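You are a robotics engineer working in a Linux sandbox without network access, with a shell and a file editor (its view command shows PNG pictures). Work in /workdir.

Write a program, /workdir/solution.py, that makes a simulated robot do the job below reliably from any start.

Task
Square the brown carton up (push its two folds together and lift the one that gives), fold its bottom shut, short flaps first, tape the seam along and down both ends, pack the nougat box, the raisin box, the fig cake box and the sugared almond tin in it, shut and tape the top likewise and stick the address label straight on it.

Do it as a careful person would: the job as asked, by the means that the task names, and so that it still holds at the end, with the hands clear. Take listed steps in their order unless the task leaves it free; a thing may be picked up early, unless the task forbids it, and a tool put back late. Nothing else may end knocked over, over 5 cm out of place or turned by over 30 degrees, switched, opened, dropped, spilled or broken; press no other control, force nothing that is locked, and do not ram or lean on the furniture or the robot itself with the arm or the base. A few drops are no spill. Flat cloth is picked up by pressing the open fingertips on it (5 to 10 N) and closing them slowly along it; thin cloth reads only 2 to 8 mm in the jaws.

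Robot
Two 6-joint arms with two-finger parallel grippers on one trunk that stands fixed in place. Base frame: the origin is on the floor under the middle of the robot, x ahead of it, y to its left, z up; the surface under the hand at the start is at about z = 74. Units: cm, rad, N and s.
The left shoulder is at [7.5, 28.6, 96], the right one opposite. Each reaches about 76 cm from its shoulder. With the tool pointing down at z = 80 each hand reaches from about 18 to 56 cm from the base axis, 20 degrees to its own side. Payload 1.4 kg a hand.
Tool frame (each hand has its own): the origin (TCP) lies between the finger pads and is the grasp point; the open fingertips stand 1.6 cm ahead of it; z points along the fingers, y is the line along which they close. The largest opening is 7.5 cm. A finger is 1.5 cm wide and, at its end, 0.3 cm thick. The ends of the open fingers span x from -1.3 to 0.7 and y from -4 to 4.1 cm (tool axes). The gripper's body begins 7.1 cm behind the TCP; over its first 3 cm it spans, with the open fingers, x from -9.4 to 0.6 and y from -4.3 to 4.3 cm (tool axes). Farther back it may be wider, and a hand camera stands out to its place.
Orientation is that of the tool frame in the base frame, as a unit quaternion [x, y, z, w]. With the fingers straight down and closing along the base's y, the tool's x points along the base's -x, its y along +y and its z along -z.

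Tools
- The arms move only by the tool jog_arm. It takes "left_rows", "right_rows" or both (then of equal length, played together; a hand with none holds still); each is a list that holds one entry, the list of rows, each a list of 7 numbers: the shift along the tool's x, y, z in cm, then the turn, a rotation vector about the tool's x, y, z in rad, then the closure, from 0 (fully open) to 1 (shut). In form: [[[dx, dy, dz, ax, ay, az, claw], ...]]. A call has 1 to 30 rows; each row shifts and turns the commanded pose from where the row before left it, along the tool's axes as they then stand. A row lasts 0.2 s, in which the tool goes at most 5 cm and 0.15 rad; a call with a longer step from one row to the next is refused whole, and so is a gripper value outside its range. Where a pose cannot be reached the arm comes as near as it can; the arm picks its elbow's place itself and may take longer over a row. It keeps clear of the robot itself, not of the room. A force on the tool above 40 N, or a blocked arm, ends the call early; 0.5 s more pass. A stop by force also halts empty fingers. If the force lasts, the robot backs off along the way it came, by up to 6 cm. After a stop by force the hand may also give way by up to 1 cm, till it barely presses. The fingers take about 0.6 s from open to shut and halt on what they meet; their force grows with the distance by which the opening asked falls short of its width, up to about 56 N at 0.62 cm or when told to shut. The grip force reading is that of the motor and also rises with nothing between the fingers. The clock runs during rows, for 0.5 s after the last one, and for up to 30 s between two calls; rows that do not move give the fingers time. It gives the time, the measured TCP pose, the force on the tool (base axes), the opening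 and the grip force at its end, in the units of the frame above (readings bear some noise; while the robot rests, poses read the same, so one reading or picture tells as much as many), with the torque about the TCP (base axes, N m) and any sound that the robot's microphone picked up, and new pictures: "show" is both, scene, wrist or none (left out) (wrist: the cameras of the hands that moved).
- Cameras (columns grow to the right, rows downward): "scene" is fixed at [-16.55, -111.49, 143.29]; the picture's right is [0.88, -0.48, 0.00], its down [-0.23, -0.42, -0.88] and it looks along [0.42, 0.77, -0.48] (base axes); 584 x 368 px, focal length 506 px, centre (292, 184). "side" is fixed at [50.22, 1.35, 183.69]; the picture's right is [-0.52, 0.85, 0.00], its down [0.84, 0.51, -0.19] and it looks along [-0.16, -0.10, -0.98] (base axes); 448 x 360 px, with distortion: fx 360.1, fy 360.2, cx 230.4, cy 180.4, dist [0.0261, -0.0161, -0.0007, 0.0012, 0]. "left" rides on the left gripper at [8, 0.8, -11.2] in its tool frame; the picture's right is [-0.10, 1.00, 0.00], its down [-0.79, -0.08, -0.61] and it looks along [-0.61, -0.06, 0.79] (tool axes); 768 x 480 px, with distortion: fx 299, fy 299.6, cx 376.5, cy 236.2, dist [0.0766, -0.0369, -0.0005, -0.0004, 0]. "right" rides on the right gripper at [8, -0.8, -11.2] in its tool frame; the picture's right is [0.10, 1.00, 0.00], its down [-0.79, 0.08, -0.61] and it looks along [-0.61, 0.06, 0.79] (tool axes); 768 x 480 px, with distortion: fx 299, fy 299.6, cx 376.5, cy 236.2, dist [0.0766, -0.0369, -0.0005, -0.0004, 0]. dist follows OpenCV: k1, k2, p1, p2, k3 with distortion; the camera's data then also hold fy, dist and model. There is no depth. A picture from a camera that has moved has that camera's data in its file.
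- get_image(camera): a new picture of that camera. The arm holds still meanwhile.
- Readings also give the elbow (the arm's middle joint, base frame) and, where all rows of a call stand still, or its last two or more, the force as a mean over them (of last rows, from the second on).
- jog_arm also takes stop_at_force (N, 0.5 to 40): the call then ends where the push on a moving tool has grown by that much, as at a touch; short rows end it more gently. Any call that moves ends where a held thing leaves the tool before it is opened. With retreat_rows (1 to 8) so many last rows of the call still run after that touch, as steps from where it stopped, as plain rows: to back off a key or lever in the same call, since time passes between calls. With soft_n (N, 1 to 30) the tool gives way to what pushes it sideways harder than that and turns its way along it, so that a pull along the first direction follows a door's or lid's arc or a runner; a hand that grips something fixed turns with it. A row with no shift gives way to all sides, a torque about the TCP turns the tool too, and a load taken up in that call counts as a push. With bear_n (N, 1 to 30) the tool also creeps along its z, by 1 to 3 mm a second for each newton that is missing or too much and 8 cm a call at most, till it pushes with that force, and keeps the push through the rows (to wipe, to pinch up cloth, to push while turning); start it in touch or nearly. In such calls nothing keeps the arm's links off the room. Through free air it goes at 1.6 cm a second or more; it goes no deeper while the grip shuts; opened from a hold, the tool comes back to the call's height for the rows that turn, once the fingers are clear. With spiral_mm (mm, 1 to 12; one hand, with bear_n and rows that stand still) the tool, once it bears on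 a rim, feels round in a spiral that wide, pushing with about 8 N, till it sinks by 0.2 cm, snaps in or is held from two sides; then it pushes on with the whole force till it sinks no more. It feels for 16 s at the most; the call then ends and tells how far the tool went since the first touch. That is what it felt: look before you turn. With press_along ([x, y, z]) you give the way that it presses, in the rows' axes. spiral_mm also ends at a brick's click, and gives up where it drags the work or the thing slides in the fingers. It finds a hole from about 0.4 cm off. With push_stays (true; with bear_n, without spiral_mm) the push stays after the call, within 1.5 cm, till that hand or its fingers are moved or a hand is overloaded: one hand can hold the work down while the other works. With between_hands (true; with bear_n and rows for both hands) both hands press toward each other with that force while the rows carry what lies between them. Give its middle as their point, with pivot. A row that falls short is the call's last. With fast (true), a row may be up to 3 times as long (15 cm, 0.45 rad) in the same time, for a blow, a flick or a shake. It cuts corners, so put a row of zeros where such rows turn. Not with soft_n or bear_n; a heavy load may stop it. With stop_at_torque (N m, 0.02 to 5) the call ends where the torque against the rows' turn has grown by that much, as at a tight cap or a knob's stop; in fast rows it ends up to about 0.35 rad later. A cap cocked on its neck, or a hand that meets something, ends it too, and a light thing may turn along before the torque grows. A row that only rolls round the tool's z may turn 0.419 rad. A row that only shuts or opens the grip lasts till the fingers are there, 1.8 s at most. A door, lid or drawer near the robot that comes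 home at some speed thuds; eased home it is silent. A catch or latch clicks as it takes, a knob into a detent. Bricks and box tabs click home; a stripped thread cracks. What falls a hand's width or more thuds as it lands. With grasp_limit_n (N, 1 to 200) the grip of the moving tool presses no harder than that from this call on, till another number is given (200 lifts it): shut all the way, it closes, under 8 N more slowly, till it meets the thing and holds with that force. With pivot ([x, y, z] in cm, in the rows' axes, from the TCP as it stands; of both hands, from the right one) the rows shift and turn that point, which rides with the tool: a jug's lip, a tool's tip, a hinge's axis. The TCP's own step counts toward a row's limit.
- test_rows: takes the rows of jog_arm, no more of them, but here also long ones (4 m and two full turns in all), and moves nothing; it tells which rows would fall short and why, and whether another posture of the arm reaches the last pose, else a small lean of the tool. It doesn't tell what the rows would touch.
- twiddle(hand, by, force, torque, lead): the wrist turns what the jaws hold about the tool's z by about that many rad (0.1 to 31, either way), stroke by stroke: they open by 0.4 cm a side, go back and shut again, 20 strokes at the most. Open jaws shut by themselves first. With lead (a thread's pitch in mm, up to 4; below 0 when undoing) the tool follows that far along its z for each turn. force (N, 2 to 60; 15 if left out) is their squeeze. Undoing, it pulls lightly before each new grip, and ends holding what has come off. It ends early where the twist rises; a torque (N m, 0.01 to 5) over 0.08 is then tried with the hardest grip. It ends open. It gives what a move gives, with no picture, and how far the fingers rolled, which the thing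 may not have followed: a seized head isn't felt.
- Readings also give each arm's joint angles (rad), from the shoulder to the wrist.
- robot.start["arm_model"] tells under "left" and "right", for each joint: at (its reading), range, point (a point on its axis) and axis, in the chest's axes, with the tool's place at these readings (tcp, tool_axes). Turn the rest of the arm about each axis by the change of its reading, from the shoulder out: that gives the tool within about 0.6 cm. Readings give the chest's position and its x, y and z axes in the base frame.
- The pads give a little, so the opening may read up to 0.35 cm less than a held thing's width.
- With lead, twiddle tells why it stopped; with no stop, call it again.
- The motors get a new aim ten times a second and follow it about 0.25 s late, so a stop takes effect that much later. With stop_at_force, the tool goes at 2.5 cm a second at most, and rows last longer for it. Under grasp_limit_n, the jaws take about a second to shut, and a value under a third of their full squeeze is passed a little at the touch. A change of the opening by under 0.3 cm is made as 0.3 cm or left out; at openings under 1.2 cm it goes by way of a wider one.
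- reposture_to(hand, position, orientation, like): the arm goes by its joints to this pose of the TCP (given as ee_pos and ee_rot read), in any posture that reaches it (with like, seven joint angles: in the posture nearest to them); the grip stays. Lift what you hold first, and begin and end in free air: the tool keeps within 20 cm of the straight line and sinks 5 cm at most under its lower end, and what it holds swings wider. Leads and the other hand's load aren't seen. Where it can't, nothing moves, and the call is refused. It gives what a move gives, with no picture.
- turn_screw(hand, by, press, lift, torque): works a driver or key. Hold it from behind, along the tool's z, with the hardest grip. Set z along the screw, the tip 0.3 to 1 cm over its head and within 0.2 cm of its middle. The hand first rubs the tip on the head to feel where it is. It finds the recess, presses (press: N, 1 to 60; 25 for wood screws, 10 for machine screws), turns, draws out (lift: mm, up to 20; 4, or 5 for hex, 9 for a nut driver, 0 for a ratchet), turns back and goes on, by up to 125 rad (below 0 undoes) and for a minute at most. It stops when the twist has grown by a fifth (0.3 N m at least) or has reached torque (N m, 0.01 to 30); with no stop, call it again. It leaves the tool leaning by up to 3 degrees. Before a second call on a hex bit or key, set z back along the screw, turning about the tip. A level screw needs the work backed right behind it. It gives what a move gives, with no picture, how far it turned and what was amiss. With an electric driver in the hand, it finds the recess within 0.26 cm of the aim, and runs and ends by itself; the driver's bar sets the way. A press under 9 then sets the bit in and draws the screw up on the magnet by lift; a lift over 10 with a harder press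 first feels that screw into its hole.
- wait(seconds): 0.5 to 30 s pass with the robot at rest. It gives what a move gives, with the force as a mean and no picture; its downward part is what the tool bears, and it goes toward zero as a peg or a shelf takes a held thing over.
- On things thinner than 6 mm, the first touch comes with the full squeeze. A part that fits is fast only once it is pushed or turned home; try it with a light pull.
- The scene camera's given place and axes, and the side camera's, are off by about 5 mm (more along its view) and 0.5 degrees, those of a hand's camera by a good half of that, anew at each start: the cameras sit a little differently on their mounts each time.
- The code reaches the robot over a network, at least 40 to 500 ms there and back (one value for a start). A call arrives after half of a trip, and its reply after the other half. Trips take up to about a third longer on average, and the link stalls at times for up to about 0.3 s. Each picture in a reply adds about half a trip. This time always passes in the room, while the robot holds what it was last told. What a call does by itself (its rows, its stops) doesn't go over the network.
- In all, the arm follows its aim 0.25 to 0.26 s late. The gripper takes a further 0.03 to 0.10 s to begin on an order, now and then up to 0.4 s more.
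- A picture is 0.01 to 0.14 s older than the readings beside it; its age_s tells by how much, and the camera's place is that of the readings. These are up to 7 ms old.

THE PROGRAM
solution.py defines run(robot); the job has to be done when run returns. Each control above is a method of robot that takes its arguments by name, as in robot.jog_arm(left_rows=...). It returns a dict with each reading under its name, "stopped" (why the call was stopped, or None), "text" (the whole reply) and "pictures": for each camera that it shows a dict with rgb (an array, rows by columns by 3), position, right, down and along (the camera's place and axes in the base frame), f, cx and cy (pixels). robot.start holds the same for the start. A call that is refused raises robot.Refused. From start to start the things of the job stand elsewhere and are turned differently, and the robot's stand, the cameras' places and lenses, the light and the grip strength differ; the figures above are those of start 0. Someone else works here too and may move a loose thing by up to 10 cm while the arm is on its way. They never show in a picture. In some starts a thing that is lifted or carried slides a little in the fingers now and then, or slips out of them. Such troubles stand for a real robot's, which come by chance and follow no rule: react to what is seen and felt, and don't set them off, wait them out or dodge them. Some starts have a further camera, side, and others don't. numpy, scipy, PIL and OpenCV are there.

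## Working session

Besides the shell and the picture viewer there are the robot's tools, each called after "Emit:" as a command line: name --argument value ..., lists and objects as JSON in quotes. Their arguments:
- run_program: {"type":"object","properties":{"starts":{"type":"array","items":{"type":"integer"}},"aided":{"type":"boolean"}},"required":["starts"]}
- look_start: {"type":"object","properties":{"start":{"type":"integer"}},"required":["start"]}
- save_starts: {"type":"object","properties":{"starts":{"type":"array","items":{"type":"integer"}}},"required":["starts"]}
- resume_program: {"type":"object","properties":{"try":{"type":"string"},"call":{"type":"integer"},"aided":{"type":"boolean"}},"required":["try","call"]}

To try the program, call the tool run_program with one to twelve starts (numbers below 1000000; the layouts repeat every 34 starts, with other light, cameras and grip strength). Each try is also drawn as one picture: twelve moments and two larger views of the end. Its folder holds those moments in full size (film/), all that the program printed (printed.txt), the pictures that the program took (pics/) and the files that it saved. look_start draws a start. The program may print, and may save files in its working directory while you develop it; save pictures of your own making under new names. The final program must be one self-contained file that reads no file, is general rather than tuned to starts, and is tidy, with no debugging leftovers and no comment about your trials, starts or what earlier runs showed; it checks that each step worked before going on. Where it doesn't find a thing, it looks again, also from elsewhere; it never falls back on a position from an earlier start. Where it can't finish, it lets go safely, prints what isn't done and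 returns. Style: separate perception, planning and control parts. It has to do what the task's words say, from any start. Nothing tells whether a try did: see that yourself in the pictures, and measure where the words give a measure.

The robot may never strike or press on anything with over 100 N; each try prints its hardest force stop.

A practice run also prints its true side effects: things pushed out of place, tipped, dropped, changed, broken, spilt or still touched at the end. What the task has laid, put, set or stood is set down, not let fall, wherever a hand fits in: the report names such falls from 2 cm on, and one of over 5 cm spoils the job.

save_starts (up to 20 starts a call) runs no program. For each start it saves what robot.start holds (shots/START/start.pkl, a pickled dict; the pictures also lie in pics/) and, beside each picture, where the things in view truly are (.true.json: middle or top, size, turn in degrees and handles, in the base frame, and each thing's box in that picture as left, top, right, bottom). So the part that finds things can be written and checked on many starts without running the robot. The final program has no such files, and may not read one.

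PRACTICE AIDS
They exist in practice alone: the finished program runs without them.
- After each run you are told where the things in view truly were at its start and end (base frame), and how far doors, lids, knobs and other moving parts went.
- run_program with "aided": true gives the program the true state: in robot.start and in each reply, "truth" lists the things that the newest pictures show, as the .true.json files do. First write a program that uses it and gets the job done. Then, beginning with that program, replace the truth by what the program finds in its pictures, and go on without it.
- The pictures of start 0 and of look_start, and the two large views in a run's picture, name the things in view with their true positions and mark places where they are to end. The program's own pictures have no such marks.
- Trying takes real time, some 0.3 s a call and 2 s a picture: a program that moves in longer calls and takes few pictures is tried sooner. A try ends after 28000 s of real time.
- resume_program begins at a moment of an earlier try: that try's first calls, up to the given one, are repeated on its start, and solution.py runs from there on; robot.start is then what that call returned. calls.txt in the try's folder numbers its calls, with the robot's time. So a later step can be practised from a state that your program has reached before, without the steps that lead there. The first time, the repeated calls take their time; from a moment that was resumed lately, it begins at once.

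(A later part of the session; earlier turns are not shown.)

```bash
cd /workdir && cat src/c_shapes.py src/e_world.py
```

```text
# ======================================================================================================================
# The things' shapes
# ======================================================================================================================
LENGTH, WIDTH, HEIGHT, FLAP, BOARD = 22.0, 15.0, 9.6, 7.5, 0.35
HINGE_DROP = 0.4
TIN = 'sugared almond tin'
GOODS = {'nougat box': ((13.0, 5.2, 2.4), 'red'), 'fig cake box': ((8.0, 5.0, 3.0), 'green'),
         'raisin box': ((8.5, 5.0, 3.6), 'purple'), TIN: ((5.2, 5.2, 5.8), 'tin')}
LABEL, FEEDER_HEIGHT = (11.4, 7.6), 7.5
BOTTOM_UP, TOP_UP = 17.15, 9.95
LONG_WALL, SHORT_WALL = (WIDTH + BOARD) / 2, (LENGTH + BOARD) / 2
GUN_ROLLER, HANDLE_Y, HANDLE_WIDTH = Pose((10.1, -5.7, 2.9)), 3.05, 2.2


def rim(blocks):
    """Points along the blocks' edges."""
    t = np.linspace(0, 1, 6)[:, None, None]
    return np.vstack([b.pose @ ((b.form[2][:, 0] * t + b.form[2][:, 1] * (1 - t)) * b.half).reshape(-1, 3) for b in blocks])


def carton_blocks(middle, shear=0.0, upper=(0, 0, 0, 0), lower=(0, 0, 0, 0)):
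    """Walls and flaps about the carton's middle (x along it); flaps at +x, +y, -x and -y, their angles inward."""
    c, s = cos_sin(shear)
    blocks = []
    for i in range(4):
        long = i % 2
        spine = Pose(vec(-s, c, 0) * WIDTH / 2, rot(Z, 90)) if long else Pose(X * LENGTH / 2, rot(Z, shear))
        wall = middle.spun(180 * (i // 2)) @ spine @ Pose(X * BOARD / 2)
        span, height = (LENGTH, HEIGHT) if long else (WIDTH, HEIGHT - 2 * HINGE_DROP)
        blocks.append(Block(wall, (BOARD, span, height), 'brown'))
        for side, angles in ((1, upper), (-1, lower)):
            hinge = wall @ Pose(Z * side * height / 2, rot(Y, -side * angles[i]))
            blocks.append(Block(hinge @ Pose(Z * side * FLAP / 2), (BOARD, span - (0 if long else 1.0), FLAP), 'brown'))
    return blocks


def lying_carton(place, shear=88.0):
    """The carton on a long wall, x along its folds; the place is the middle of the flat one."""
    c, s = cos_sin(shear)
    return carton_blocks(place @ Pose((0, (WIDTH - WIDTH * s) / 2, BOARD + WIDTH * c / 2), np.array([Z, X, Y])), shear)


def standing_carton(hinge, place, shear, *flaps):
    """The carton with its upper flaps' hinges at that height: on its open top flaps, or on its shut bottom."""
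    return carton_blocks(place @ Pose(Z * (hinge - HEIGHT / 2)), shear, flaps, [90 * (hinge == TOP_UP)] * 4)


def toppled_carton(place):
    """The carton on a short wall, with its shut bottom toward +x."""
    return carton_blocks(place @ Pose(Z * (SHORT_WALL + BOARD / 2), rot(Y, -90)), lower=[90] * 4)


def goods_blocks(name, foot):
    size, paint = GOODS[name]
    return [Block(foot @ Pose(Z * size[2] / 2), size, paint, DRUM if paint == 'tin' else BOX)]


def label_blocks(height, foot):
    return [Block(foot @ Pose(Z * height), (*LABEL, 0.02), 'white')]


def feeder_blocks(foot):
    """The feeder with its label, from the table under the label's middle; the label comes out along -x."""
    return [*label_blocks(FEEDER_HEIGHT, foot), Block(foot @ Pose((2.95, 0, 3.8)), (10.9, 11.7, 7.1), 'dark')]


def gun_blocks(foot):
    """The tape gun, from the table under its reel: x from the handle to the roller, y to the blade's side."""
    reel, roller = foot @ Pose(Z * GUN_ROLLER.p[2]), foot @ GUN_ROLLER
    return [Block(reel, (10.4, 10.4, 4.8), 'reel', DRUM), Block(reel @ Pose(Z * 2.5), (7.15, 7.15, 0.3), 'red', DRUM),
            Block(roller @ Pose((-22.4, HANDLE_Y, 0)), (12.8, 1.95, 2.75), 'red'), Block(roller @ Pose((-0.6, 0.8, 0)), (3.6, 4.2, 5.4))]


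def table_blocks(corner):
    """The table's top from its near left corner on, with covers on its far and right sides, which are not looked for."""
    return [Block(corner @ Pose((22, -52, -0.2)), (44, 104, 0.4), 'wood'),
            Block(corner @ Pose((44, -52, -0.2)), (2, 106, 0.9)), Block(corner @ Pose((22, -104, -0.2)), (46, 2, 0.9))]


def poster_blocks(foot):
    """The instruction board, from the middle of its lower edge."""
    return [Block(foot @ Pose(R=rot(Y, -60.8)) @ Pose((15.1, 0, -0.1)), (30.2, 42.3, 0.3), 'paper')]


# ======================================================================================================================
# Perception: where the things are, and how far the hands and cameras are from their readings
# ======================================================================================================================
class Belief:
    """Named groups of numbers with their means and their joint covariance."""

    def __init__(self):
        self.mean, self.cov, self.slots = np.zeros(0), np.zeros((0, 0)), {}

    def __getitem__(self, name):
        return self.mean[self.slots[name]]

    def set(self, name, mean, spread):
        """Forgets what was known of the group and begins anew."""
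        if name not in self.slots or len(self.slots[name]) != len(mean):
            self.slots[name] = np.arange(len(mean)) + len(self.mean)
            self.mean, self.cov = np.pad(self.mean, (0, len(mean))), np.pad(self.cov, (0, len(mean)))
        at = self.slots[name]
        self.mean[at], self.cov[at], self.cov[:, at] = mean, 0, 0
        self.loosen(name, spread)

    def loosen(self, name, spread):
        self.cov[self.slots[name], self.slots[name]] += np.square(spread)

    def spread(self, name):
        return np.sqrt(np.diag(self.cov)[self.slots[name]])

    def rows(self, name, slope=None):
        """The rows that give the group, or a linear function of it, from all the numbers."""
        rows = np.eye(len(self.mean))[self.slots[name]]
        return rows if slope is None else slope @ rows

    def revise(self, rows, before, change, after):
        """A function of the numbers (plus noise) had the covariance before; it has now shifted and has that after."""
        gain = np.linalg.solve(before, rows @ self.cov).T
        self.mean, self.cov = self.mean + gain @ change, self.cov + gain @ (after - before) @ gain.T


def hand_slope(hand, read):
    """Shift and turn of the tool for a unit of each flaw: six joints' zeros, the arm's foot shifted and tilted."""
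    axes, origins, _ = joint_axes(hand, solve_arm(hand, read)[0])
    axes, origins = np.r_[axes, [X, Y]], np.r_[origins, origins[:1], origins[:1]]
    return np.r_[np.c_[np.cross(axes, read.p - origins).T, np.eye(3)], np.c_[axes.T, np.zeros((3, 3))]]


class World:
    """The things on the table, each a shape with some unknown numbers (x, y and yaw first), and the robot's flaws."""
    WOBBLE = vec(0.2, 0.2, 0.2, 0.007, 0.007, 0.007)
    SLIDE = vec(0.5, 0.08, 0.5, 0.012, 0.06, 0.012)

    def __init__(self):
        self.belief, self.shapes, self.held, self.casts = Belief(), {}, {}, {}
        self.floor = TABLE + FEEDER_HEIGHT + 1
        for name in ('scene', 'side'):
            self.belief.set(name, np.zeros(6), [0.6] * 3 + [0.009] * 3)
        for hand, side in zip(HANDS, (1, -1)):
            self.belief.set(hand + ' camera', np.zeros(6), [0.25] * 3 + [0.005] * 3)
            self.belief.set(hand, np.zeros(11), (0.015, 0.015, 0.015, 0.05, 0.04, 0.05, 0.012, 0.012, 1.3, 1.3, 1.3))
            for x, y, tilt in ((35, 25, 0), (45, 0, 30)):
                rows = self.belief.rows(hand, hand_slope(hand, Pose((x, y * side, 85), down(-20 * side, tilt)))[:3])
                before, noise = rows @ self.belief.cov @ rows.T, 0.7 ** 2 * np.eye(3)
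                self.belief.revise(rows, before, np.zeros(3), before @ np.linalg.solve(before + noise, noise))

    def tool(self, hand, read):
        """Where the tool is when it reads so."""
        return read.nudged(hand_slope(hand, read) @ self.belief[hand])

    def reading(self, hand, pose):
        """What the tool reads when it is there."""
        read = pose
        for _ in range(2):
            read = pose.nudged(-hand_slope(hand, read) @ self.belief[hand])
        return read

    def camera(self, view):
        """The camera's pose, the rows that give its shift and turn from the flaws, and its spread beyond that."""
        if view.name not in HANDS:
            return view.pose.nudged(self.belief[view.name]), self.belief.rows(view.name), self.WOBBLE / 8
        hand, tool = view.name, self.tool(view.name, view.tool)
        pose = tool @ (view.tool.inv() @ view.pose).nudged(self.belief[hand + ' camera'])
        carry = np.eye(6)
        carry[:3, 3:] = np.cross(np.eye(3), pose.p - tool.p).T
        rows = self.belief.rows(hand, carry @ hand_slope(hand, view.tool))
        return pose, rows + self.belief.rows(hand + ' camera', np.kron(np.eye(2), tool.R)), self.WOBBLE

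    def put(self, name, shape, numbers, spread):
        self.shapes[name] = shape
        self.held.pop(name, None)
        self.belief.set(name, numbers, spread)

    def expect(self, name, place=None, spread=0.6, shape=None, rest=None):
        """The thing has come to about that place, or may have shifted; it may have another shape and further numbers."""
        place = place or self.place(name)
        rest = self.rest(name) if rest is None else rest
        turn = 1.0 if name == TIN else 3 * spread
        self.put(name, shape or self.shapes[name], (*place.p[:2], place.yaw, *rest), (spread, spread, turn, *np.full(len(rest), 3.0)))

    def bent(self, flaps, spread=10.0):
        """The standing carton's flaps (number: angle) have been bent."""
        for flap, angle in flaps.items():
            at = self.belief.slots['carton'][4 + flap]
            self.belief.mean[at], self.belief.cov[at, at] = angle, self.belief.cov[at, at] + spread ** 2

    def guess(self, name):
        """The arguments of expect that bring the thing back, loosely, to what is now believed of it."""
        return self.place(name), 1.5, self.shapes[name], self.rest(name).copy()

    def take(self, name, hand, grip):
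        """The thing rides on a tool, whose pose from it is the grip; its numbers are now how it has slid, in tool axes."""
        self.held[name] = hand, grip
        self.belief.set(name, np.zeros(6), self.SLIDE / 2)

    def remove(self, name):
        self.shapes.pop(name, None)
        self.held.pop(name, None)

    def place(self, name, numbers=None):
        """The thing's pose on the table or, if it is held, from the tool."""
        numbers = self.belief[name] if numbers is None else numbers
        return Pose().nudged(numbers) @ self.held[name][1].inv() if name in self.held else on_table(*numbers[:3])

    def swing(self, name):
        """How far a thing has turned in the jaws, if it is held."""
        return math.degrees(norm(self.belief[name][3:])) if name in self.held else 0.0

    def rest(self, name, numbers=None):
        """The thing's numbers beyond its place: for the carton its shear and, if it stands, its flaps' angles."""
        return (self.belief[name] if numbers is None else numbers)[6 if name in self.held else 3:]

    def blocks_of(self, name, numbers=None):
        return self.shapes[name](self.place(name, numbers), *self.rest(name, numbers))

    def blocks(self, *save):
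        """The blocks of all that stands on the table, save the named things."""
        return [block for name in self.shapes if name not in (*save, *self.held, 'table') for block in self.blocks_of(name)]

    def balance(self, view):
        """Takes the camera's colour cast from what the view shows of the table."""
        cast = self.casts.get(view.name, np.zeros(3))
        points = np.stack(np.meshgrid(np.arange(30, 70, 1.5), np.arange(-60, 42, 1.5), TABLE), -1).reshape(-1, 3)
        uv = view.project(points, self.camera(view)[0])
        tints = pick(view.tint, uv[view.inside(uv) & ~view.hidden(uv, 999)]) - TABLE_TINT
        for width in (0.2, 0.08):
            bare = (abs((tints - cast)[:, :2].sum(1)) < width) & (tints[:, 2] > -0.5)
            if bare.sum() > 150:
                cast = np.median(tints[bare], 0)
        view.cast = self.casts[view.name] = cast

    def fit(self, views, names):
        """Fits the named things and the cameras to the views; gives the fit, which learn() takes over."""
        poses, camera_rows, wobbles = zip(*map(self.camera, views))
        cuts = np.cumsum([len(self.belief[name]) for name in names] + [6] * len(views))
        rows = np.vstack([self.belief.rows(name) for name in names] + list(camera_rows))
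        mean = np.concatenate([self.belief[name] for name in names] + [np.zeros(6 * len(views))])
        cov = rows @ self.belief.cov @ rows.T + np.diag(np.concatenate([np.full(cuts[len(names) - 1], 0.002), *wobbles]) ** 2)
        rest = [Block(b.pose, 2 * b.half, None, b.form) for b in self.blocks(*names)]
        mounts = {v.name: (i, poses[i].inv() @ self.tool(v.name, v.tool)) for i, v in enumerate(views) if v.name in HANDS}
        built = {}

        def scene(numbers):
            groups = np.split(numbers, cuts[:-1])
            cameras, blocks = [p.nudged(v) for p, v in zip(poses, groups[len(names):])], []
            for name, group in zip(names, groups):
                key = (name, *group)
                if key not in built:
                    built[key] = self.blocks_of(name, group)
                if name in self.held:
                    i, mount = mounts[self.held[name][0]]
                    blocks += [block.moved(cameras[i] @ mount) for block in built[key]]
                else:
                    blocks += built[key]
            return blocks + rest, cameras

        fit = Fit(views, scene, mean, cov)
        fit.owners = np.array([name for name in names for _ in self.blocks_of(name)])
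        fit.numbers = dict(zip(names, np.split(fit.mean, cuts)))
        fit.revision = rows, cov, fit.mean - mean, fit.cov
        return fit

    def learn(self, fit):
        self.belief.revise(*fit.revision)

    def spare(self, points):
        """How far the points lie within the table's near and left edges."""
        return ((self.place('table').inv() @ points)[..., :2] * (1, -1)).min(-1)

    def places(self, name):
        """The places, a centimetre apart, where the thing may be."""
        grid = np.stack(np.meshgrid(np.arange(14.0, 92), np.arange(-85.0, 70), TABLE + 1), -1).reshape(-1, 3)
        if name == 'table':
            return grid[(grid[:, 0] < 45) & (grid[:, 1] > 20), :2]
        if 'table' in self.shapes:
            grid = grid[self.spare(grid) > 0]
        for block in self.blocks(name):
            grid = grid[block.distance(grid) > 1]
        return grid[:, :2]

    def search(self, views, name, likeness, yaws):
        """The places (x, y, yaw) all over the table at which the colours best suit the likeness."""
        return search(views, [self.camera(view)[0] for view in views], likeness(on_table(0, 0)), self.places(name), yaws)

    def elsewhere(self, views, name, guesses):
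        """Rounds of guesses that differ from these in their place: the same, wherever the colours suit, and all round."""
        shifted = lambda shift: [(place.shifted(shift), 2.0, shape, rest) for place, _, shape, rest in guesses]
        yield shifted(0)
        for place, _, shape, rest in {guess[2]: guess for guess in guesses if name in LOOKS}.values():
            likeness, yaws = (partial(hull, shape, rest), place.yaw + np.arange(-60, 61, 10)) if name == 'carton' else LOOKS[name][1:3]
            yield [(on_table(*numbers), 2.0, shape, rest) for numbers in self.search(views, name, likeness, yaws)]
        for reach, count in ((4.5, 5), (9, 9)):
            yield from (shifted(reach * vec(*cos_sin(way), 0)) for way in np.arange(count) * 360 / count)

    def update(self, views, name, guesses=()):
        """Fits a thing as expected, or as in one of the guesses (arguments of expect), and elsewhere if it does not
        show well so; what the hands that look hold is fitted with it. Gives the fit if the thing shows."""
        held = [thing for thing, (hand, _) in self.held.items() if hand in [view.name for view in views]]
        for thing in held:
            self.belief.loosen(thing, self.SLIDE)
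        before, tries = (self.belief, self.shapes[name]), []
        rounds = itertools.chain([guesses or [None]], self.elsewhere(views, name, guesses or [self.guess(name)]))
        for later, batch in enumerate(rounds):
            for guess in batch:
                self.belief, self.shapes[name] = copy.deepcopy(before[0]), before[1]
                if guess:
                    self.expect(name, *guess)
                if later:
                    self.belief.loosen(name, np.r_[0, 0, 0, np.full(len(self.rest(name)), 6)])
                fit = self.fit(views, [name, *held])
                amount, share = fit.support(name)
                tries.append((amount * share * (1 if later else 1.15), share, fit, self.belief, self.shapes[name]))
            _, share, fit, self.belief, self.shapes[name] = max(tries, key=lambda tried: tried[0])
            if share > (0.6 if later < 2 else 0.5):
                break
        if not fit.shows(name):
            self.belief, self.shapes[name] = before
            return None
        self.learn(fit)
        for thing in held:
            if not fit.shows(thing):
                self.refit_held(views, thing, fit.support(thing)[0])
        return fit

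    def refit_held(self, views, name, amount):
        """Tries whether more of a held thing shows if it has swung far round in the jaws."""
        before, tries = self.belief, []
        for swing in (-0.9, -0.6, -0.3, 0.3, 0.6, 0.9):
            self.belief = copy.deepcopy(before)
            self.belief.set(name, np.r_[Z * 0.5, Y * swing], 1.5 * self.SLIDE)
            tries.append((self.fit(views, [name]), self.belief))
        fit, self.belief = max(tries, key=lambda tried: np.prod(tried[0].support(name)))
        if fit.shows(name) and fit.support(name)[0] > 1.3 * amount:
            self.learn(fit)
        else:
            self.belief = before

    def colour(self, views, paint, points):
        """The share of the points, over the views that show them, that have the colour; None if too few show."""
        shares = []
        for view in views:
            pose = self.camera(view)[0]
            uv = view.project(points, pose)
            distance = norm(points - pose.p)
            clear = np.min([block.entry(pose.p, points) for block in self.blocks()], 0) > 1 - 0.6 / distance
            shares += list(pick(view.paint(paint), uv)[view.inside(uv) & ~view.hidden(uv, distance) & clear])
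        return float(np.mean(shares)) if len(shares) > len(points) / 5 else None

    def find(self, views, name):
        """Looks for a thing all over the table; True if it is there."""
        shape, likeness, yaws, twins = LOOKS[name]
        spread = (1.5, 1.5, 1.0 if len(yaws) == 1 else 6.0)
        tries = []
        for numbers in self.search(views, name, likeness, yaws):
            for twin in twins:
                self.put(name, shape, numbers + (0, 0, twin), spread)
                tries.append((self.fit(views, [name]), numbers + (0, 0, twin)))
        tries = [(fit, numbers) for fit, numbers in tries if fit.shows(name)]
        self.shapes.pop(name, None)
        if tries:
            fit, numbers = max(tries, key=lambda tried: tried[0].score * tried[0].support(name)[1])
            self.put(name, shape, numbers, spread)
            self.learn(fit)
        return bool(tries)


def hull(shape, rest, foot):
    """The box round the carton in one of its shapes."""
    points = rim(shape(Pose(), *rest))
    return [Block(foot @ Pose((points.min(0) + points.max(0)) / 2), np.ptp(points, axis=0), 'brown')]


def tin_likeness(foot):
    size = GOODS[TIN][0]
    return [Block(foot @ Pose(Z * size[2] / 2), size, 'gold', DRUM)]


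# For each thing: its shape, the likeness that is searched for, the yaws to try, and turns that leave the likeness alike.
LOOKS = {
    'carton': (lying_carton, partial(hull, lying_carton, ()), range(-90, 90, 6), (0, 180)),
    'table': (table_blocks, table_blocks, [0], [0]),
    'gun': (gun_blocks, gun_blocks, range(-180, 180, 10), [0]),
    'poster': (poster_blocks, poster_blocks, range(-24, 25, 6), [0]),
    'feeder': (feeder_blocks, feeder_blocks, range(-60, 61, 12), [0]),
    **{name: (partial(goods_blocks, name), partial(goods_blocks, name), range(-90, 90, 12), [0]) for name in GOODS},
    TIN: (partial(goods_blocks, TIN), tin_likeness, [0], [0]),
}
```

```bash
cd /workdir && cat src/d_vision.py | head -260; cat dev/x_job.py
```

```text
# ======================================================================================================================
# Perception: pictures, and shapes fitted to their edges
# ======================================================================================================================
TABLE_TINT = vec(0.155, 0.25, 5.1)
PAINTS = {
    'brown': lambda a, b, v: (ramp(a + b, 0.48, 0.68), ramp(b - 1.3 * a, -0.2, -0.08), ramp(a, 0.1, 0.2)),
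    'tape': lambda a, b, v: (ramp(b, 0.6, 0.8), ramp(a, 0.33, 0.43), ramp(v, 3.4, 3.8)),
    'reel': lambda a, b, v: (ramp(a + b, 0.9, 1.25), ramp(a, 0.3, 0.42)),
    'red': lambda a, b, v: (ramp(a - b, 0.2, 0.55), ramp(b, -0.15, 0.0)),
    'purple': lambda a, b, v: (ramp(a - b, 0.1, 0.5), ramp(b, 0.1, -0.15)),
    'green': lambda a, b, v: (ramp(b - a, 0.2, 0.5), ramp(a, 0.12, -0.1)),
    'gold': lambda a, b, v: (ramp(b - a, 0.25, 0.55), ramp(a, 0.05, 0.15), ramp(a, 0.44, 0.36)),
    'tin': lambda a, b, v: (np.maximum(np.prod(PAINTS['gold'](a, b, v), 0), ramp(b, 0.0, -0.25) * ramp(a, 0.12, -0.05)),),
    'white': lambda a, b, v: (ramp(v, 4.4, 5.1), ramp(a + b, 0.36, 0.22)),
    'paper': lambda a, b, v: (ramp(v, 4.4, 4.9), ramp(a + b, 0.38, 0.28), ramp(a + b, 0.05, 0.15)),
    'wood': lambda a, b, v: (ramp(v, 4.2, 4.7), ramp(a + b, 0.68, 0.5), ramp(a + b, 0.24, 0.34)),
    'dark': lambda a, b, v: (ramp(v, 4.75, 4.25), ramp(abs(a) + abs(b), 0.5, 0.3)),
}
PRINTED = ('red', 'purple', 'green', 'tin', 'white')


class View:
    """A picture with its camera's model and given pose, and the colours in it."""

    def __init__(self, name, picture):
        self.name = name
        u, _, vt = np.linalg.svd(np.column_stack([picture['right'], picture['down'], picture['along']]))
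        self.pose = Pose(picture['position'], u @ vt)
        self.f = vec(picture['f'], picture.get('fy', picture['f']))
        self.c = vec(picture['cx'], picture['cy'])
        self.dist = np.array(picture.get('dist', np.zeros(5)), float)
        log = np.log(cv2.GaussianBlur(np.asarray(picture['rgb'], np.float32), (0, 0), 0.8) + 4)
        self.tint = np.dstack([log[..., 0] - log[..., 1], log[..., 1] - log[..., 2], log.mean(2)])
        self.size = vec(*log.shape[1::-1])
        self.cast, self.paints, self.arms, self.arm_depth = np.zeros(3), {}, [], None

    def project(self, points, pose):
        """Pixels of the points; those behind the camera or far off its axis get -1000."""
        c = (points - pose.p) @ pose.R
        n = c[..., :2] / np.maximum(c[..., 2:], 1e-6)
        bad = (c[..., 2] < 1.0) | ((n ** 2).sum(-1) > 2.4)
        n[bad] = 0
        k1, k2, p1, p2, k3 = self.dist
        x, y = n[..., 0], n[..., 1]
        r2 = x * x + y * y
        gain = 1 + r2 * (k1 + r2 * (k2 + r2 * k3))
        uv = np.stack([x * gain + 2 * p1 * x * y + p2 * (r2 + 2 * x * x),
                       y * gain + p1 * (r2 + 2 * y * y) + 2 * p2 * x * y], -1) * self.f + self.c
        uv[bad] = -1000
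        return uv

    def rays(self, uv, pose):
        K = np.array([[self.f[0], 0, self.c[0]], [0, self.f[1], self.c[1]], [0, 0, 1]])
        n = cv2.undistortPoints(np.array(uv, float).reshape(-1, 1, 2), K, self.dist).reshape(-1, 2)
        return unit(np.c_[n, np.ones(len(n))] @ pose.R.T)

    def inside(self, uv, border=4):
        return ((uv > border) & (uv < self.size - 1 - border)).all(-1)

    def paint(self, name):
        """How surely each pixel has that colour, from 0 to 1; print on it is filled in."""
        if name not in self.paints:
            share = np.minimum.reduce(PAINTS[name](*np.moveaxis(self.tint - self.cast, 2, 0))).astype(np.float32)
            if name in PRINTED:
                share = cv2.morphologyEx(share, cv2.MORPH_CLOSE, np.ones((7, 7) if self.name in HANDS else (3, 3), np.uint8))
            self.paints[name] = share
        return self.paints[name]

    def hidden(self, uv, distance):
        """Whether an arm may stand at these pixels, nearer than the distance."""
        cell = 6
        if self.arm_depth is None:
            grid = np.stack(np.meshgrid(*(np.arange(cell / 2, n + cell, cell) for n in self.size)), -1)
            ahead = self.pose.p + self.rays(grid, self.pose)
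            depth = np.min([np.full(len(ahead), np.inf)] + [block.entry(self.pose.p, ahead) for block in self.arms], 0)
            self.arm_depth = ndimage.minimum_filter(depth.reshape(grid.shape[:2]), 2)
        at = (np.clip(uv, 0, self.size - 1) / cell).astype(int)
        return self.arm_depth[at[..., 1], at[..., 0]] < distance


def pick(image, uv):
    """The image's values at the pixels."""
    flat = uv.reshape(-1, 2).astype(np.float32)
    rows = np.resize(flat, (len(flat) // 1024 + 1, 1024, 2))
    values = cv2.remap(image, rows, None, cv2.INTER_LINEAR, borderMode=cv2.BORDER_REPLICATE)
    return values.reshape(-1, *image.shape[2:])[:len(flat)].reshape(*uv.shape[:-1], *image.shape[2:])


class Outline:
    """Short pieces of the painted blocks' edges that show from an eye; the outer ones have another colour beyond them."""

    def __init__(self, blocks, eye):
        pieces = [(i, *piece) for i, block in enumerate(blocks) if block.paint for piece in self.pieces(block, eye)]
        self.owner, self.ends, outer = (np.array(column) for column in zip(*pieces))
        ends = self.place(blocks)
        middle = ends.mean(1)
        across = unit(np.cross(ends[:, 1] - ends[:, 0], middle - eye))
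        centres = np.array([block.pose.p for block in blocks])[self.owner]
        outward = across * np.sign(((middle - centres) * across).sum(1))[:, None]
        distance = norm(middle - eye)
        shown = np.min([block.entry(eye, middle) for block in blocks], 0) > 1 - 0.25 / distance
        paints = np.array([block.paint or '' for block in blocks])[self.owner]
        beyond = middle + outward * (0.2 + 0.004 * distance[:, None])
        for block in blocks:
            outer &= (paints != block.paint) | np.isinf(block.entry(eye, beyond))
        self.owner, self.ends, self.outer, self.outward, self.paints = (
            column[shown] for column in (self.owner, self.ends, outer, outward, paints))

    @staticmethod
    def pieces(block, eye):
        normals, offsets, ends, faces = block.form
        facing = (normals @ (block.local(eye) / block.half) > offsets)[faces].sum(1)
        creased = block.half.min() > 0.5 and block.form is BOX
        for (a, b), count in zip(ends * block.half, facing):
            if norm(b - a) > 0.6 and (count == 1 or count == 2 and creased):
                cuts = np.linspace(a, b, math.ceil(norm(b - a) / (2.2 if block.half.max() > 6.6 else 1.3)) + 1)
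                for piece in zip(cuts, cuts[1:]):
                    yield piece, count == 1

    def place(self, blocks):
        R, p = np.array([block.pose.R for block in blocks]), np.array([block.pose.p for block in blocks])
        return self.ends @ R[self.owner].transpose(0, 2, 1) + p[self.owner, None]


class Edges:
    """For each piece of outline in a view: how the unknowns move it across itself, and the likeliest edges beside it."""
    CHOICES = 4

    def __init__(self, view, scenes, mix, widest):
        """scenes: the blocks and the camera's pose as believed, then with one unknown changed each; mix weighs these."""
        blocks, pose = scenes[0]
        outline = Outline(blocks, pose.p)
        points = outline.place(blocks)
        ends, middle = view.project(points, pose), points.mean(1)
        uv, along, distance = ends.mean(1), ends[:, 1] - ends[:, 0], norm(middle - pose.p)
        normal = unit(along[:, ::-1] * (1, -1))
        normal *= np.sign(((view.project(middle + 0.1 * outline.outward, pose) - view.project(middle, pose)) * normal).sum(1))[:, None]
        moved = np.array([view.project(outline.place(b), p).mean(1) for b, p in scenes[1:]]) - uv
        keep = view.inside(ends).all(1) & ~view.hidden(uv, distance + 1) & (norm(along) > 1.5) & (abs(moved) < 200).all((0, 2))
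        self.slope = (moved * normal).sum(-1).T[keep] @ mix
        self.uv, self.along, self.normal, self.distance, self.outer, self.paints, self.owner = (
            column[keep] for column in (uv, along, normal, distance, outline.outer, outline.paints, outline.owner))
        self.noise = np.hypot(1.0, 0.15 * view.f[0] / self.distance)
        self.weight = np.minimum(norm(self.along) / 9, 1) * np.where(self.outer, 1, 0.5)
        self.offsets, self.strengths = np.zeros((2, keep.sum(), self.CHOICES))
        if keep.any():
            self.scan(view, np.minimum(widest * norm(self.slope), 90) + 4 * self.noise)

    def scan(self, view, reach):
        offsets = np.arange(-math.ceil(reach.max()) - 4.0, math.ceil(reach.max()) + 5)
        line = self.uv[:, None] + self.normal[:, None] * offsets[:, None]
        grid = line[:, :, None] + self.along[:, None, None] * np.linspace(-0.4, 0.4, 5)[:, None]
        share = np.zeros(line.shape[:2])
        for paint in set(self.paints):
            share[self.paints == paint] = pick(view.paint(paint), grid[self.paints == paint]).mean(2)
        change = lambda profile: ndimage.gaussian_filter1d(profile, 1.2, axis=1, order=1) * 3.6
        shade = abs(change(pick(view.tint, grid)[..., 2].mean(2))) * ndimage.maximum_filter1d(share, 5, axis=1)
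        strength = np.where(self.outer[:, None], np.tanh(-2 * change(share)) * 0.8 + np.tanh(shade / 0.15) * 0.2, np.tanh(shade / 0.15))
        strength *= view.inside(line) & ~view.hidden(line, self.distance[:, None] + 1) & (abs(offsets) < reach[:, None])
        before, here, after = strength[:, :-2], strength[:, 1:-1], strength[:, 2:]
        peaks = np.where((here > before) & (here >= after) & (here > 0.12), here, 0)
        best = np.argsort(-peaks * (1 - 0.3 * abs(offsets[1:-1]) / reach[:, None]), 1)[:, :self.CHOICES]
        fine = offsets[1:-1] + 0.5 * (after - before) / np.maximum(2 * here - before - after, 1e-6)
        self.offsets, self.strengths = np.take_along_axis(fine, best, 1), np.take_along_axis(peaks, best, 1)

    def matches(self, guesses, window):
        """For each guess and piece: the offset of the edge that suits it best, and how well that does (0 to 1)."""
        fit = self.strengths * np.exp(-0.5 * ((self.offsets - (guesses @ self.slope.T)[..., None]) / window[:, None]) ** 2)
        best = fit.argmax(-1)
        return self.offsets[np.arange(len(window)), best], np.take_along_axis(fit, best[..., None], -1)[..., 0]


class Fit:
    """The unknowns of a scene that best explain the edges in some views, with their covariance and the evidence."""

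    def __init__(self, views, scene, mean, cov, starts=48):
        """scene(unknowns) gives the blocks and the pose of each view's camera; mean and cov are what is known before."""
        root, random = np.linalg.cholesky(cov), np.random.default_rng(0)
        state, steps, n = np.zeros(len(mean)), 0.02 * np.sqrt(np.diag(cov)), len(mean)
        for widest, count in ((2.6, starts), (0.8, starts // 4), (0.1, 1)):
            scenes = [scene(mean + root @ state + change) for change in np.r_[[np.zeros(n)], np.diag(steps)]]
            self.edges = [Edges(view, [(blocks, poses[i]) for blocks, poses in scenes], root / steps[:, None], widest)
                          for i, view in enumerate(views)]
            guesses = random.normal(size=(count, n)) * widest / 2.6 * np.linspace(0, 1.4, count)[:, None]
            for blur in widest * vec(0.2, 0.14, 0.09, 0.06, 0.035, 0.02, 0.01, 0, 0):
                information, pull, scores = self.terms(guesses, blur)
                guesses = np.linalg.solve(information, (pull - state)[..., None])[..., 0]
            information, _, scores = self.terms(guesses, 0)
            scores -= 0.5 * norm(guesses + state) ** 2
            best = scores.argmax()
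            state = state + guesses[best]
        self.mean, self.score, self.surprise = mean + root @ state, scores[best], abs(state).max()
        self.cov = root @ np.linalg.inv(np.eye(n) + (information[best] - np.eye(n)) / 4) @ root.T
        self.found = [e.matches(guesses[best][None], 1.5 * e.noise)[1][0] for e in self.edges]

    def terms(self, guesses, blur):
        """The normal equations and the score of each guess, with the edges matched within a window that wide."""
        count, n = guesses.shape
        information, pull, scores = np.tile(np.eye(n), (count, 1, 1)), np.zeros((count, n)), np.zeros(count)
        for e in self.edges:
            window = np.hypot(e.noise, blur * norm(e.slope))
            offsets, fit = e.matches(guesses, window)
            weight = fit * e.weight / window ** 2
            information += (e.slope.T * weight[:, None]) @ e.slope
            pull += (weight * offsets) @ e.slope
            scores += fit @ e.weight
        return information, pull, scores

    def support(self, name=None):
        """How much of the thing's outer outline was found, and what share that is of what should show."""
        weights = [e.weight * e.outer * (name is None or self.owners[e.owner] == name) for e in self.edges]
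        found = sum(w @ f for w, f in zip(weights, self.found))
        return found, found / max(sum(w.sum() for w in weights), 1e-6)

    def shows(self, name):
        amount, share = self.support(name)
        return amount > 5 and share > 0.42


def search(views, poses, blocks, places, yaws, count=4):
    """Unlike poses (x, y, yaw) at which the tops of the blocks, given about the origin, best suit the colours seen."""
    probes = []
    for block in (block for block in blocks if block.paint):
        lid = Block(block.pose @ Pose(Z * block.half[2]), (*2 * block.half[:2], 0.02), block.paint, block.form)
        rim = np.array([np.mean(piece, 0) for piece, _ in Outline.pieces(lid, lid.pose @ (500 * Z))])
        rim = rim[::math.ceil(len(rim) / (16 + len(rim) / 4))]
        outward = unit((rim / lid.half) ** (9 if block.form is BOX else 1) * (1, 1, 0))
        probes.append((block.paint, lid.pose @ np.stack([rim - outward * min(1.5, lid.half[:2].min()), rim + outward * 1.8], 1)))
    places = np.c_[places, np.zeros(len(places))]
    middle = probes[0][1].mean((0, 1))
    if norm(middle[:2]) < 3:
        ring = [places + middle + d for d in (0, 1.5 * X, -1.5 * X, 1.5 * Y, -1.5 * Y)]
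        seen = [pick(view.paint(probes[0][0]), uv) * view.inside(uv)
                for view, pose in zip(views, poses) for uv in (view.project(points, pose) for points in ring)]
        places = places[np.argsort(-np.sum(seen, 0))[:int(150 + 3 * np.prod(blocks[0].half[:2]))]]
    total, shown = np.zeros((2, len(yaws), len(places)))
    for i, yaw in enumerate(yaws):
        for paint, pairs in probes:
            points = places[:, None, None] + pairs @ rot(Z, yaw).T
            for view, pose in zip(views, poses):
                uv = view.project(points, pose)
                visible = (view.inside(uv) & ~view.hidden(uv, norm(points - pose.p))).all(-1)
                total[i] += (pick(view.paint(paint), uv) @ (1, -1) * visible).sum(1)
                shown[i] += visible.sum(1)
    scores, found = total / (shown + sum(len(pairs) for _, pairs in probes)), []
    while len(found) < count and scores.max() > (0.5 * found[0][0] if found else 0.05):
        i, j = np.unravel_index(scores.argmax(), scores.shape)
        found.append((scores[i, j], vec(*places[j, :2], yaws[i])))
        scores[np.ix_(abs(wrap(np.array(yaws) - yaws[i])) < 21, norm(places - places[j]) < 4)] = 0
    return [numbers for _, numbers in found]
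STOP = None
REPLAN = 0
PATIENCE = 1
TROUBLES = [0]
_back_off = Skill.back_off
def _dback(self):
    TROUBLES[0] += 1
    say('RETRY after', str(sys.exc_info()[1]))
    if TROUBLES[0] > PATIENCE: raise SystemError('out of patience')
    return _back_off(self)
Skill.back_off = _dback
def run(robot):
    job = Job(robot); _truths(robot.start)
    since = restore(job)
    if since and int(since) > 0:
        S = job.taping.schedule
        for p in [*vars(S).values(), *S.seal.values(), *S.tuck.values()]:
            if isinstance(p, Plan):
                for k, (usual, _) in p.FREE.items(): vars(p).setdefault(k, usual)
    if since and REPLAN:
        S = job.taping.schedule
        for hinge, x, sequel in ((BOTTOM_UP, 45, Toppling.starting), (TOP_UP, 47, Labelling))[(int(since) > 8) + (int(since) > 22):]:
            S.seal[hinge] = Sealing(on_table(x, -12, 0), hinge=hinge, sequel=sequel); tune(job.world, [S.seal[hinge]], vec(5, 6, 10))
        if int(since) <= 12:
            S.topple = Toppling(on_table(51, -4, 0), start=S.seal[BOTTOM_UP].pushed.place @ Pose(X)); tune(job.world, [S.topple], vec(5, 6, 10))
            S.right = Righting(on_table(44, -4, 10), start=S.topple.place); tune(job.world, [S.right], vec(5, 6, 10))
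    try:
        for i, (words, action) in enumerate(job.steps()):
            if since and i < int(since): continue
            if i == STOP: break
            mark(job, str(i)); say('>>', words)
            action()
        else:
            print('Done.')
    except Exception as e:
        say('END', i, words, repr(e)[:200], ' '.join('%s:%d' % (f.name, f.lineno) for f in traceback.extract_tb(e.__traceback__)[-5:]), loud=True)
    mark(job, 'end' if i != STOP else str(i))
```

```bash
cd /workdir && cat tools/sub.py; echo ----; sed -n 1,80p tools/vis.py; echo ----; ls dev; grep -n "RETRY\|>>\|END" runs/119_start60/trace.txt | head -20
```

```text
def sub(path, *pairs):
    path='/workdir/'+path; s=open(path).read()
    for a,b in pairs:
        assert s.count(a)==1,(path,a,s.count(a)); s=s.replace(a,b)
    open(path,'w').write(s)
def cut(path,a,b,new):
    """replace from the start of a up to (not including) b; b None: to the end"""
    path='/workdir/'+path; s=open(path).read(); assert s.count(a)==1,(a,s.count(a)); i=s.index(a); j=len(s) if b is None else s.index(b,i+1)
    open(path,'w').write(s[:i]+new+s[j:])
----
import sys,json,glob,pickle,time,os
os.environ.setdefault('OPENBLAS_NUM_THREADS','1')
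for _f in sorted(glob.glob('/workdir/src/[a-z]_*.py')): exec(compile(open(_f).read(),_f,'exec'))
np.set_printoptions(precision=2,suppress=True,linewidth=200)
def rundir(n,s='*'): return glob.glob('/workdir/runs/%03d_start%s'%(int(n),s))[0]
def tool_of(r,h): return Pose(r[h+'_ee_pos'],Rotation.from_quat(r[h+'_ee_rot']).as_matrix())
def load(path,reply):
    p=json.load(open(path+'.json')); p['rgb']=cv2.imread(path+'.png')[:,:,::-1].copy()
    v=View(path.split('_')[-1],p); v.rgb=p['rgb']; v.tool=tool_of(reply,v.name) if v.name in HANDS else None
    v.arms=[b for h in HANDS for b in arm_blocks(h,tool_of(reply,h),reply[h+'_finger_gap'])]
    return v
def things(s):
    T={}
    for f in [f for k in range(s%34,1000,34) for f in glob.glob('/workdir/shots/%d/pics/*.true.json'%k)]:
        j=json.load(open(f))
        for t in (j if isinstance(j,list) else j['things']): T[t['name']]=t
    return T
def draw(view,e,found=None,scale=1,hid=True):
    im=cv2.resize(view.rgb[:,:,::-1],None,fx=scale,fy=scale,interpolation=cv2.INTER_CUBIC)
    if hid:
        g=np.stack(np.meshgrid(np.arange(im.shape[1]),np.arange(im.shape[0])),-1)/scale
        m=view.hidden(g,np.median(e.distance) if len(e.distance) else 200); im[m,0]=np.minimum(im[m,0].astype(int)+70,255)
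    for i,(u,a,o) in enumerate(zip(e.uv,e.along,e.outer)):
        f=1 if found is None else found[i]
        col=((0,255,0) if o else (255,255,0)) if f>0.35 else ((0,0,255) if o else (255,0,255))
        cv2.line(im,*[tuple((((u+k*a+0.5)*scale-0.5)*16).round().astype(int).tolist()) for k in (-.3,.3)],col,1,cv2.LINE_AA,4)
    return im
def sheet(ims,cols,s=1,path='/workdir/view/a.png'):
    w,h=int(ims[0].shape[1]*s),int(ims[0].shape[0]*s)
    ims=[cv2.resize(i,(w,h),interpolation=cv2.INTER_AREA) for i in ims]
    while len(ims)%cols: ims.append(ims[0]*0)
    cv2.imwrite(path,np.vstack([np.hstack(ims[i:i+cols]) for i in range(0,len(ims),cols)]))
def text(im,s): cv2.putText(im,s,(4,20),0,.7,(0,255,255),2); return im
def log_of(d):
    L=pickle.load(open(d+'/log.pkl','rb')); last={}
    for r in L:
        for k,v in last.items(): r.setdefault(k,v)
        last={k:v for k,v in r.items() if k.startswith(HANDS)}
    return L
def start_views(s):
    r=pickle.load(open('/workdir/shots/%d/start.pkl'%s,'rb')); V={}
    for n,p in r['pictures'].items():
        v=V[n]=View(n,p); v.tool=tool_of(r,n) if n in HANDS else None; v.rgb=p['rgb']; v.arms=[b for h in HANDS for b in arm_blocks(h,tool_of(r,h),r[h+'_finger_gap'])]
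    return r,V
def true_flat(T):
    t=T['brown carton back wall']; return on_table(*t['centre'][:2],heading(-np.array(t['axis'])))@Pose((0,4,0))
def true_blocks(T):
    b=lying_carton(true_flat(T)@Pose(Y*3.5))
    if 'address label' in T: t=T['address label']; b+=feeder_blocks(on_table(*t['centre'][:2],t['yaw']+90))
    for n in GOODS:
        if n in T: b+=goods_blocks(n,on_table(*T[n]['centre'][:2],T[n]['yaw']))
    return b
def truth_of(r):
    return {t['name'].replace('brown carton ', '').replace('brown carton', 'front wall'):t for t in r.get('truth') or []}
def true_state(T):
    """middle pose (z toward top), shear, top flaps, bottom flaps; None if too few parts"""
    th=next((T[k]['now'] for k in ('left wall','right wall') if k in T),None)
    if th is None: return None
    cs=cos_sin; d=vec(-cs(th)[0],cs(th)[1],0); n=vec(cs(th)[1],cs(th)[0],0)
    mid={'front':(vec(0,-7.5,0),-Y),'back':(vec(0,-7.5,0)+15*d,Y),'left':(vec(11,-7.5,0)+7.5*d,n),'right':(vec(-11,-7.5,0)+7.5*d,-n)}
    a,b=[],[]
    for w,(c,out) in mid.items():
        if w+' wall' in T: a.append(c); b.append(T[w+' wall']['centre'])
        for end,sg in (('bottom',-1),('top',1)):
            t=T.get('%s %s flap'%(w,end))
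            if t:
                co,si=cs(t['now']); a.append(c+Z*sg*((4.8 if w in('front','back') else 4.4)+3.75*co)-out*3.75*si); b.append(t['centre'])
    if len(a)<4: return None
    a,b=np.array(a),np.array(b,float); R=Rotation.align_vectors(b-b.mean(0),a-a.mean(0))[0].as_matrix(); K=Pose(b.mean(0)-R@a.mean(0),R)
    fl=lambda end:np.array([T.get('%s %s flap'%(w,end),{}).get('now',np.nan) for w in ('left','back','right','front')])
    return K@Pose((-7.5*cs(th)[0],-7.5+7.5*cs(th)[1],0)),90-th,fl('top'),fl('bottom')
def upright(st):
    """x,y,yaw,shear,upper flaps; height; lower flaps"""
    M,sh,top,bot=st
    if M.R[2,2]>0.97: return np.r_[M.p[:2],M.yaw,sh,top],M.p[2]-74,bot
    if M.R[2,2]<-0.97: return np.r_[M.p[:2],M.yaw,-sh,bot[[0,3,2,1]]],M.p[2]-74,top[[0,3,2,1]]

def oracle(s,goods=True):
    """a world with the true layout"""
    S=pickle.load(open('/workdir/tools/surv_s.pkl','rb'))[s%34]; T=things(s); W=World()
----
base.py
dbg.py
debug.py
exp.py
exp2.py
exp3.py
exp_cal.py
exp_chain.py
exp_square.py
exp_v1.py
plan.py
rig.py
steps.py
steps_aided_v1.py
x_drag.py
x_job.py
2:#0 >> find the things
13:#22 >> clear the work area
17:#34 RETRY after None
27:#93 END 1 clear the work area Trouble('the sugared almond tin is not to be seen') run:2966 clear:2553 insist:2171 seek:2119
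```

```bash
cd /workdir && cat tools/build.py; cat dev/prelude.py 2>/dev/null | head -120; cat tools/dry.py
```

```text
#!/usr/bin/env python3
# build.py final | dev/x.py [run:mark | run_start:mark ...] [NAME=value ...]  -> solution.py
import sys,pickle,base64,zlib,glob
src=''.join(open(f).read() for f in sorted(glob.glob('/workdir/src/[a-z]_*.py')))
if sys.argv[1]!='final':
    res,extra=[],''
    for a in sys.argv[2:]:
        if '=' in a: extra+=a+'\n'; continue
        r,m=a.split(':'); r=(r.split('_')+['*'])[:2]
        d=glob.glob('/workdir/runs/%03d_start%s'%(int(r[0]),r[1]))[0]
        s=pickle.load(open(d+'/states.pkl','rb'))[m]
        L=[x for x in pickle.load(open(d+'/log.pkl','rb')) if x['call']<=s['call'] and 'left_ee_pos' in x]
        if 'key' not in s: s['key']=(L[-1]['time'],L[-1]['left_ee_pos'],L[-1]['right_ee_pos'])
        res.append(s); print('resume',d.split('/')[-1],s['call'])
    src+=open('/workdir/dev/dbg.py').read()+'\nRESUME = %r\n'%base64.b64encode(zlib.compress(pickle.dumps(res))).decode()+open(sys.argv[1]).read()+extra
compile(src,'solution.py','exec'); open('/workdir/solution.py','w').write(src); print(len(src.splitlines()),'lines')
# dry.py "range(34)" [v]: the whole job on a kinematic stand-in, with true places
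exec(open('/workdir/tools/vis.py').read())
import traceback
V=len(sys.argv)>2
class Fake:
    Refused=KeyError
    def __init__(s,k): s.start=pickle.load(open('/workdir/shots/%d/start.pkl'%[j for j in range(k%34,1000,34) if os.path.exists('/workdir/shots/%d/start.pkl'%j)][0],'rb'))
def note(s):
    if s.split(':')[0] not in [n.split(':')[0] for n in NOTES]: NOTES.append(s)
def jog(self,steps,options):
    global SIM,NC; SIM+=0.2*len(steps)+0.8; NC+=1; self.heard+='rip'
    where=sys._getframe(2).f_code.co_name; f=sys._getframe(2)
    while isinstance(f.f_locals.get('self'),(Rig,Eyes)): f=f.f_back
    tag='%s%d'%(f.f_code.co_name,f.f_lineno)+('<'+f.f_back.f_code.co_name if f.f_code.co_name in ('approach','roll') else '')
    for h in steps[0]:
        arm=self.arms[h]; q=np.array([solve_arm(h,s[h].pose)[0] for s in steps]); ms=[solve_arm(h,s[h].command) for s in steps]
        m=min(min(st,*(a-JOINT_LOW),*(JOINT_HIGH-a)) for a,st in ms)
        if m<0.0: note('%s %s J:%.2f'%(tag,h[0],m))
        if where!='travel':
            room=self.room(h,None,('carton',*[n for n in CUR if n in self.world.shapes])); room.others=None; g=room.gaps(q)
            if g[:,:2].min()<-0.3: note('%s %s trunk:%.1f'%(tag,h[0],g[:,:2].min()))
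            if g[:,3:].min()<0.2: note('%s %s thing:%.1f'%(tag,h[0],g[:,3:].min()))
        arm.aim=steps[-1][h]; arm.at=arm.aim.pose
        arm.gap=FULL_GAP*(1-arm.aim.claw) if arm.aim.claw<1 else f.f_locals.get('width',arm.gap if arm.weight else 0.3)
    a=arms_apart(*[np.array([solve_arm(h,s[h].command if h in s else self.arms[h].aim.command)[0] for s in steps]) for h in HANDS]).min()
    if a<1.5: note('%s apart:%.1f'%(tag,a))
Rig.jog=jog
_check=check
def check(c,t):
    if t!='the finger has missed the rim': _check(c,t)
def wait(self,t):
    global SIM; SIM+=t
Rig.wait=wait
Rig.skim=lambda self,h,way,reach,hover:(self.move(**{h:self.goal(h).shifted(way*1.8+Z*(TABLE+hover-(self.goal(h)@TIP)[2]))}),self.goal(h))[1]
def see(self,name,*hands,guesses=()):
    global NP; NP+=len(hands)+2
    if guesses: self.world.expect(name,*guesses[-1])
    return [1]
Eyes.see=see; Eyes.views=lambda *a:[]; World.colour=lambda *a:None; World.update=lambda *a:True
def survey(self):
    o=oracle(S); 
    for n in o.shapes: self.world.put(n,o.shapes[n],o.belief[n],[.3]*3)
    self.world.floor=TABLE; self.rest(*HANDS)
Eyes.survey=survey
Skill.insist=lambda self,step,*a:step(*a)
_take=Handling.take
def take(self,plan,*a):
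    CUR[:]=[plan.thing]
    if plan.wants(self.world).max()>2.5: note('take %s lack:%.0f'%(plan.thing[:3],plan.wants(self.world).max()))
    _take(self,plan,*a)
Handling.take=take
_sd=Handling.set_down
def sd(self,plan):
    CUR[:]=[plan.thing]
    if plan.thing!='gun': DID.append('%s(%.0f,%.0f)%s'%(plan.thing[:3],*plan.place.p[:2],'!%.0f'%plan.lack if plan.lack>1.5 else ''))
    _sd(self,plan)
Handling.set_down=sd
_st=Sliding.stroke
_dr=Skill.draw
def dr(self,move,width):
    CUR[:]=[move.thing]
    if move.thing=='gun': DID.append('draw%.0f/%.0f!%.0f'%(move.start.gap(move.place)[0],57*move.start.gap(move.place)[1],move.lack))
    _dr(self,move,width)
Skill.draw=dr
def st(self,w):
    r=_st(self,w); DID.append('slide%s%.1f'%(''.join(h[0] for h in r.points),r.shares[-1]) if r else 'NOSLIDE'); return r
Sliding.stroke=st
_bo=Bringing.options.__func__
_way=Bringing.way
def way(self):
    if sys._getframe(1).f_code.co_name!='stances' and self.thing=='carton' and self.crowding(job.world).max()>2: note('carry %s:%.0f'%(sys._getframe(1).f_code.co_name,self.crowding(job.world).max()))
    return _way(self)
Bringing.way=way
Bringing.options=classmethod(lambda c,*a:(DID.append('bring'),_bo(c,*a))[1])
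_route=Room.route
def route(self,a,b,spare):
    t=time.time(); r=_route(self,a,b,spare)
    if r is None and V: print('     no route',self.hand,spare,'%.1fs'%(time.time()-t),'q',a,b,'gaps',*[np.r_[g[:3],g[3:-1].min(),g[-1]] for g in self.gaps(np.array([a,b]))])
    return r
Room.route=route
for S in eval(sys.argv[1]):
    NOTES,DID,CUR,SIM,NC,NP=[],[],[],0,0,0; t0=time.time(); job=Job(Fake(S))
    for words,action in job.steps():
        t=time.time(); s0=SIM
        if 'label' in words: CUR[:]=['feeder']
        try: action()
        except Trouble as e:
            tb=[f for f in traceback.extract_tb(e.__traceback__) if 'skills' in f.filename]
            NOTES.append('TROUBLE %s: %s (%s)'%(words,e,' '.join('%s%d'%(f.name,f.lineno) for f in tb))); break
        if V and words.startswith('find'): print({k:'%.0f %.0f %.0f !%.1f'%(*v.place.p[:2],v.place.yaw,v.lack) for k,v in vars(job.taping.schedule).items() if isinstance(v,Plan)})
        if V: print('   %-36s sim %3.0f cpu %.1f'%(words,SIM-s0,time.time()-t))
    print(S,'sim %.0f calls %d pics %d cpu %.0f'%(SIM,NC,NP,time.time()-t0),' '.join(DID),'|','; '.join(NOTES),flush=True)
```

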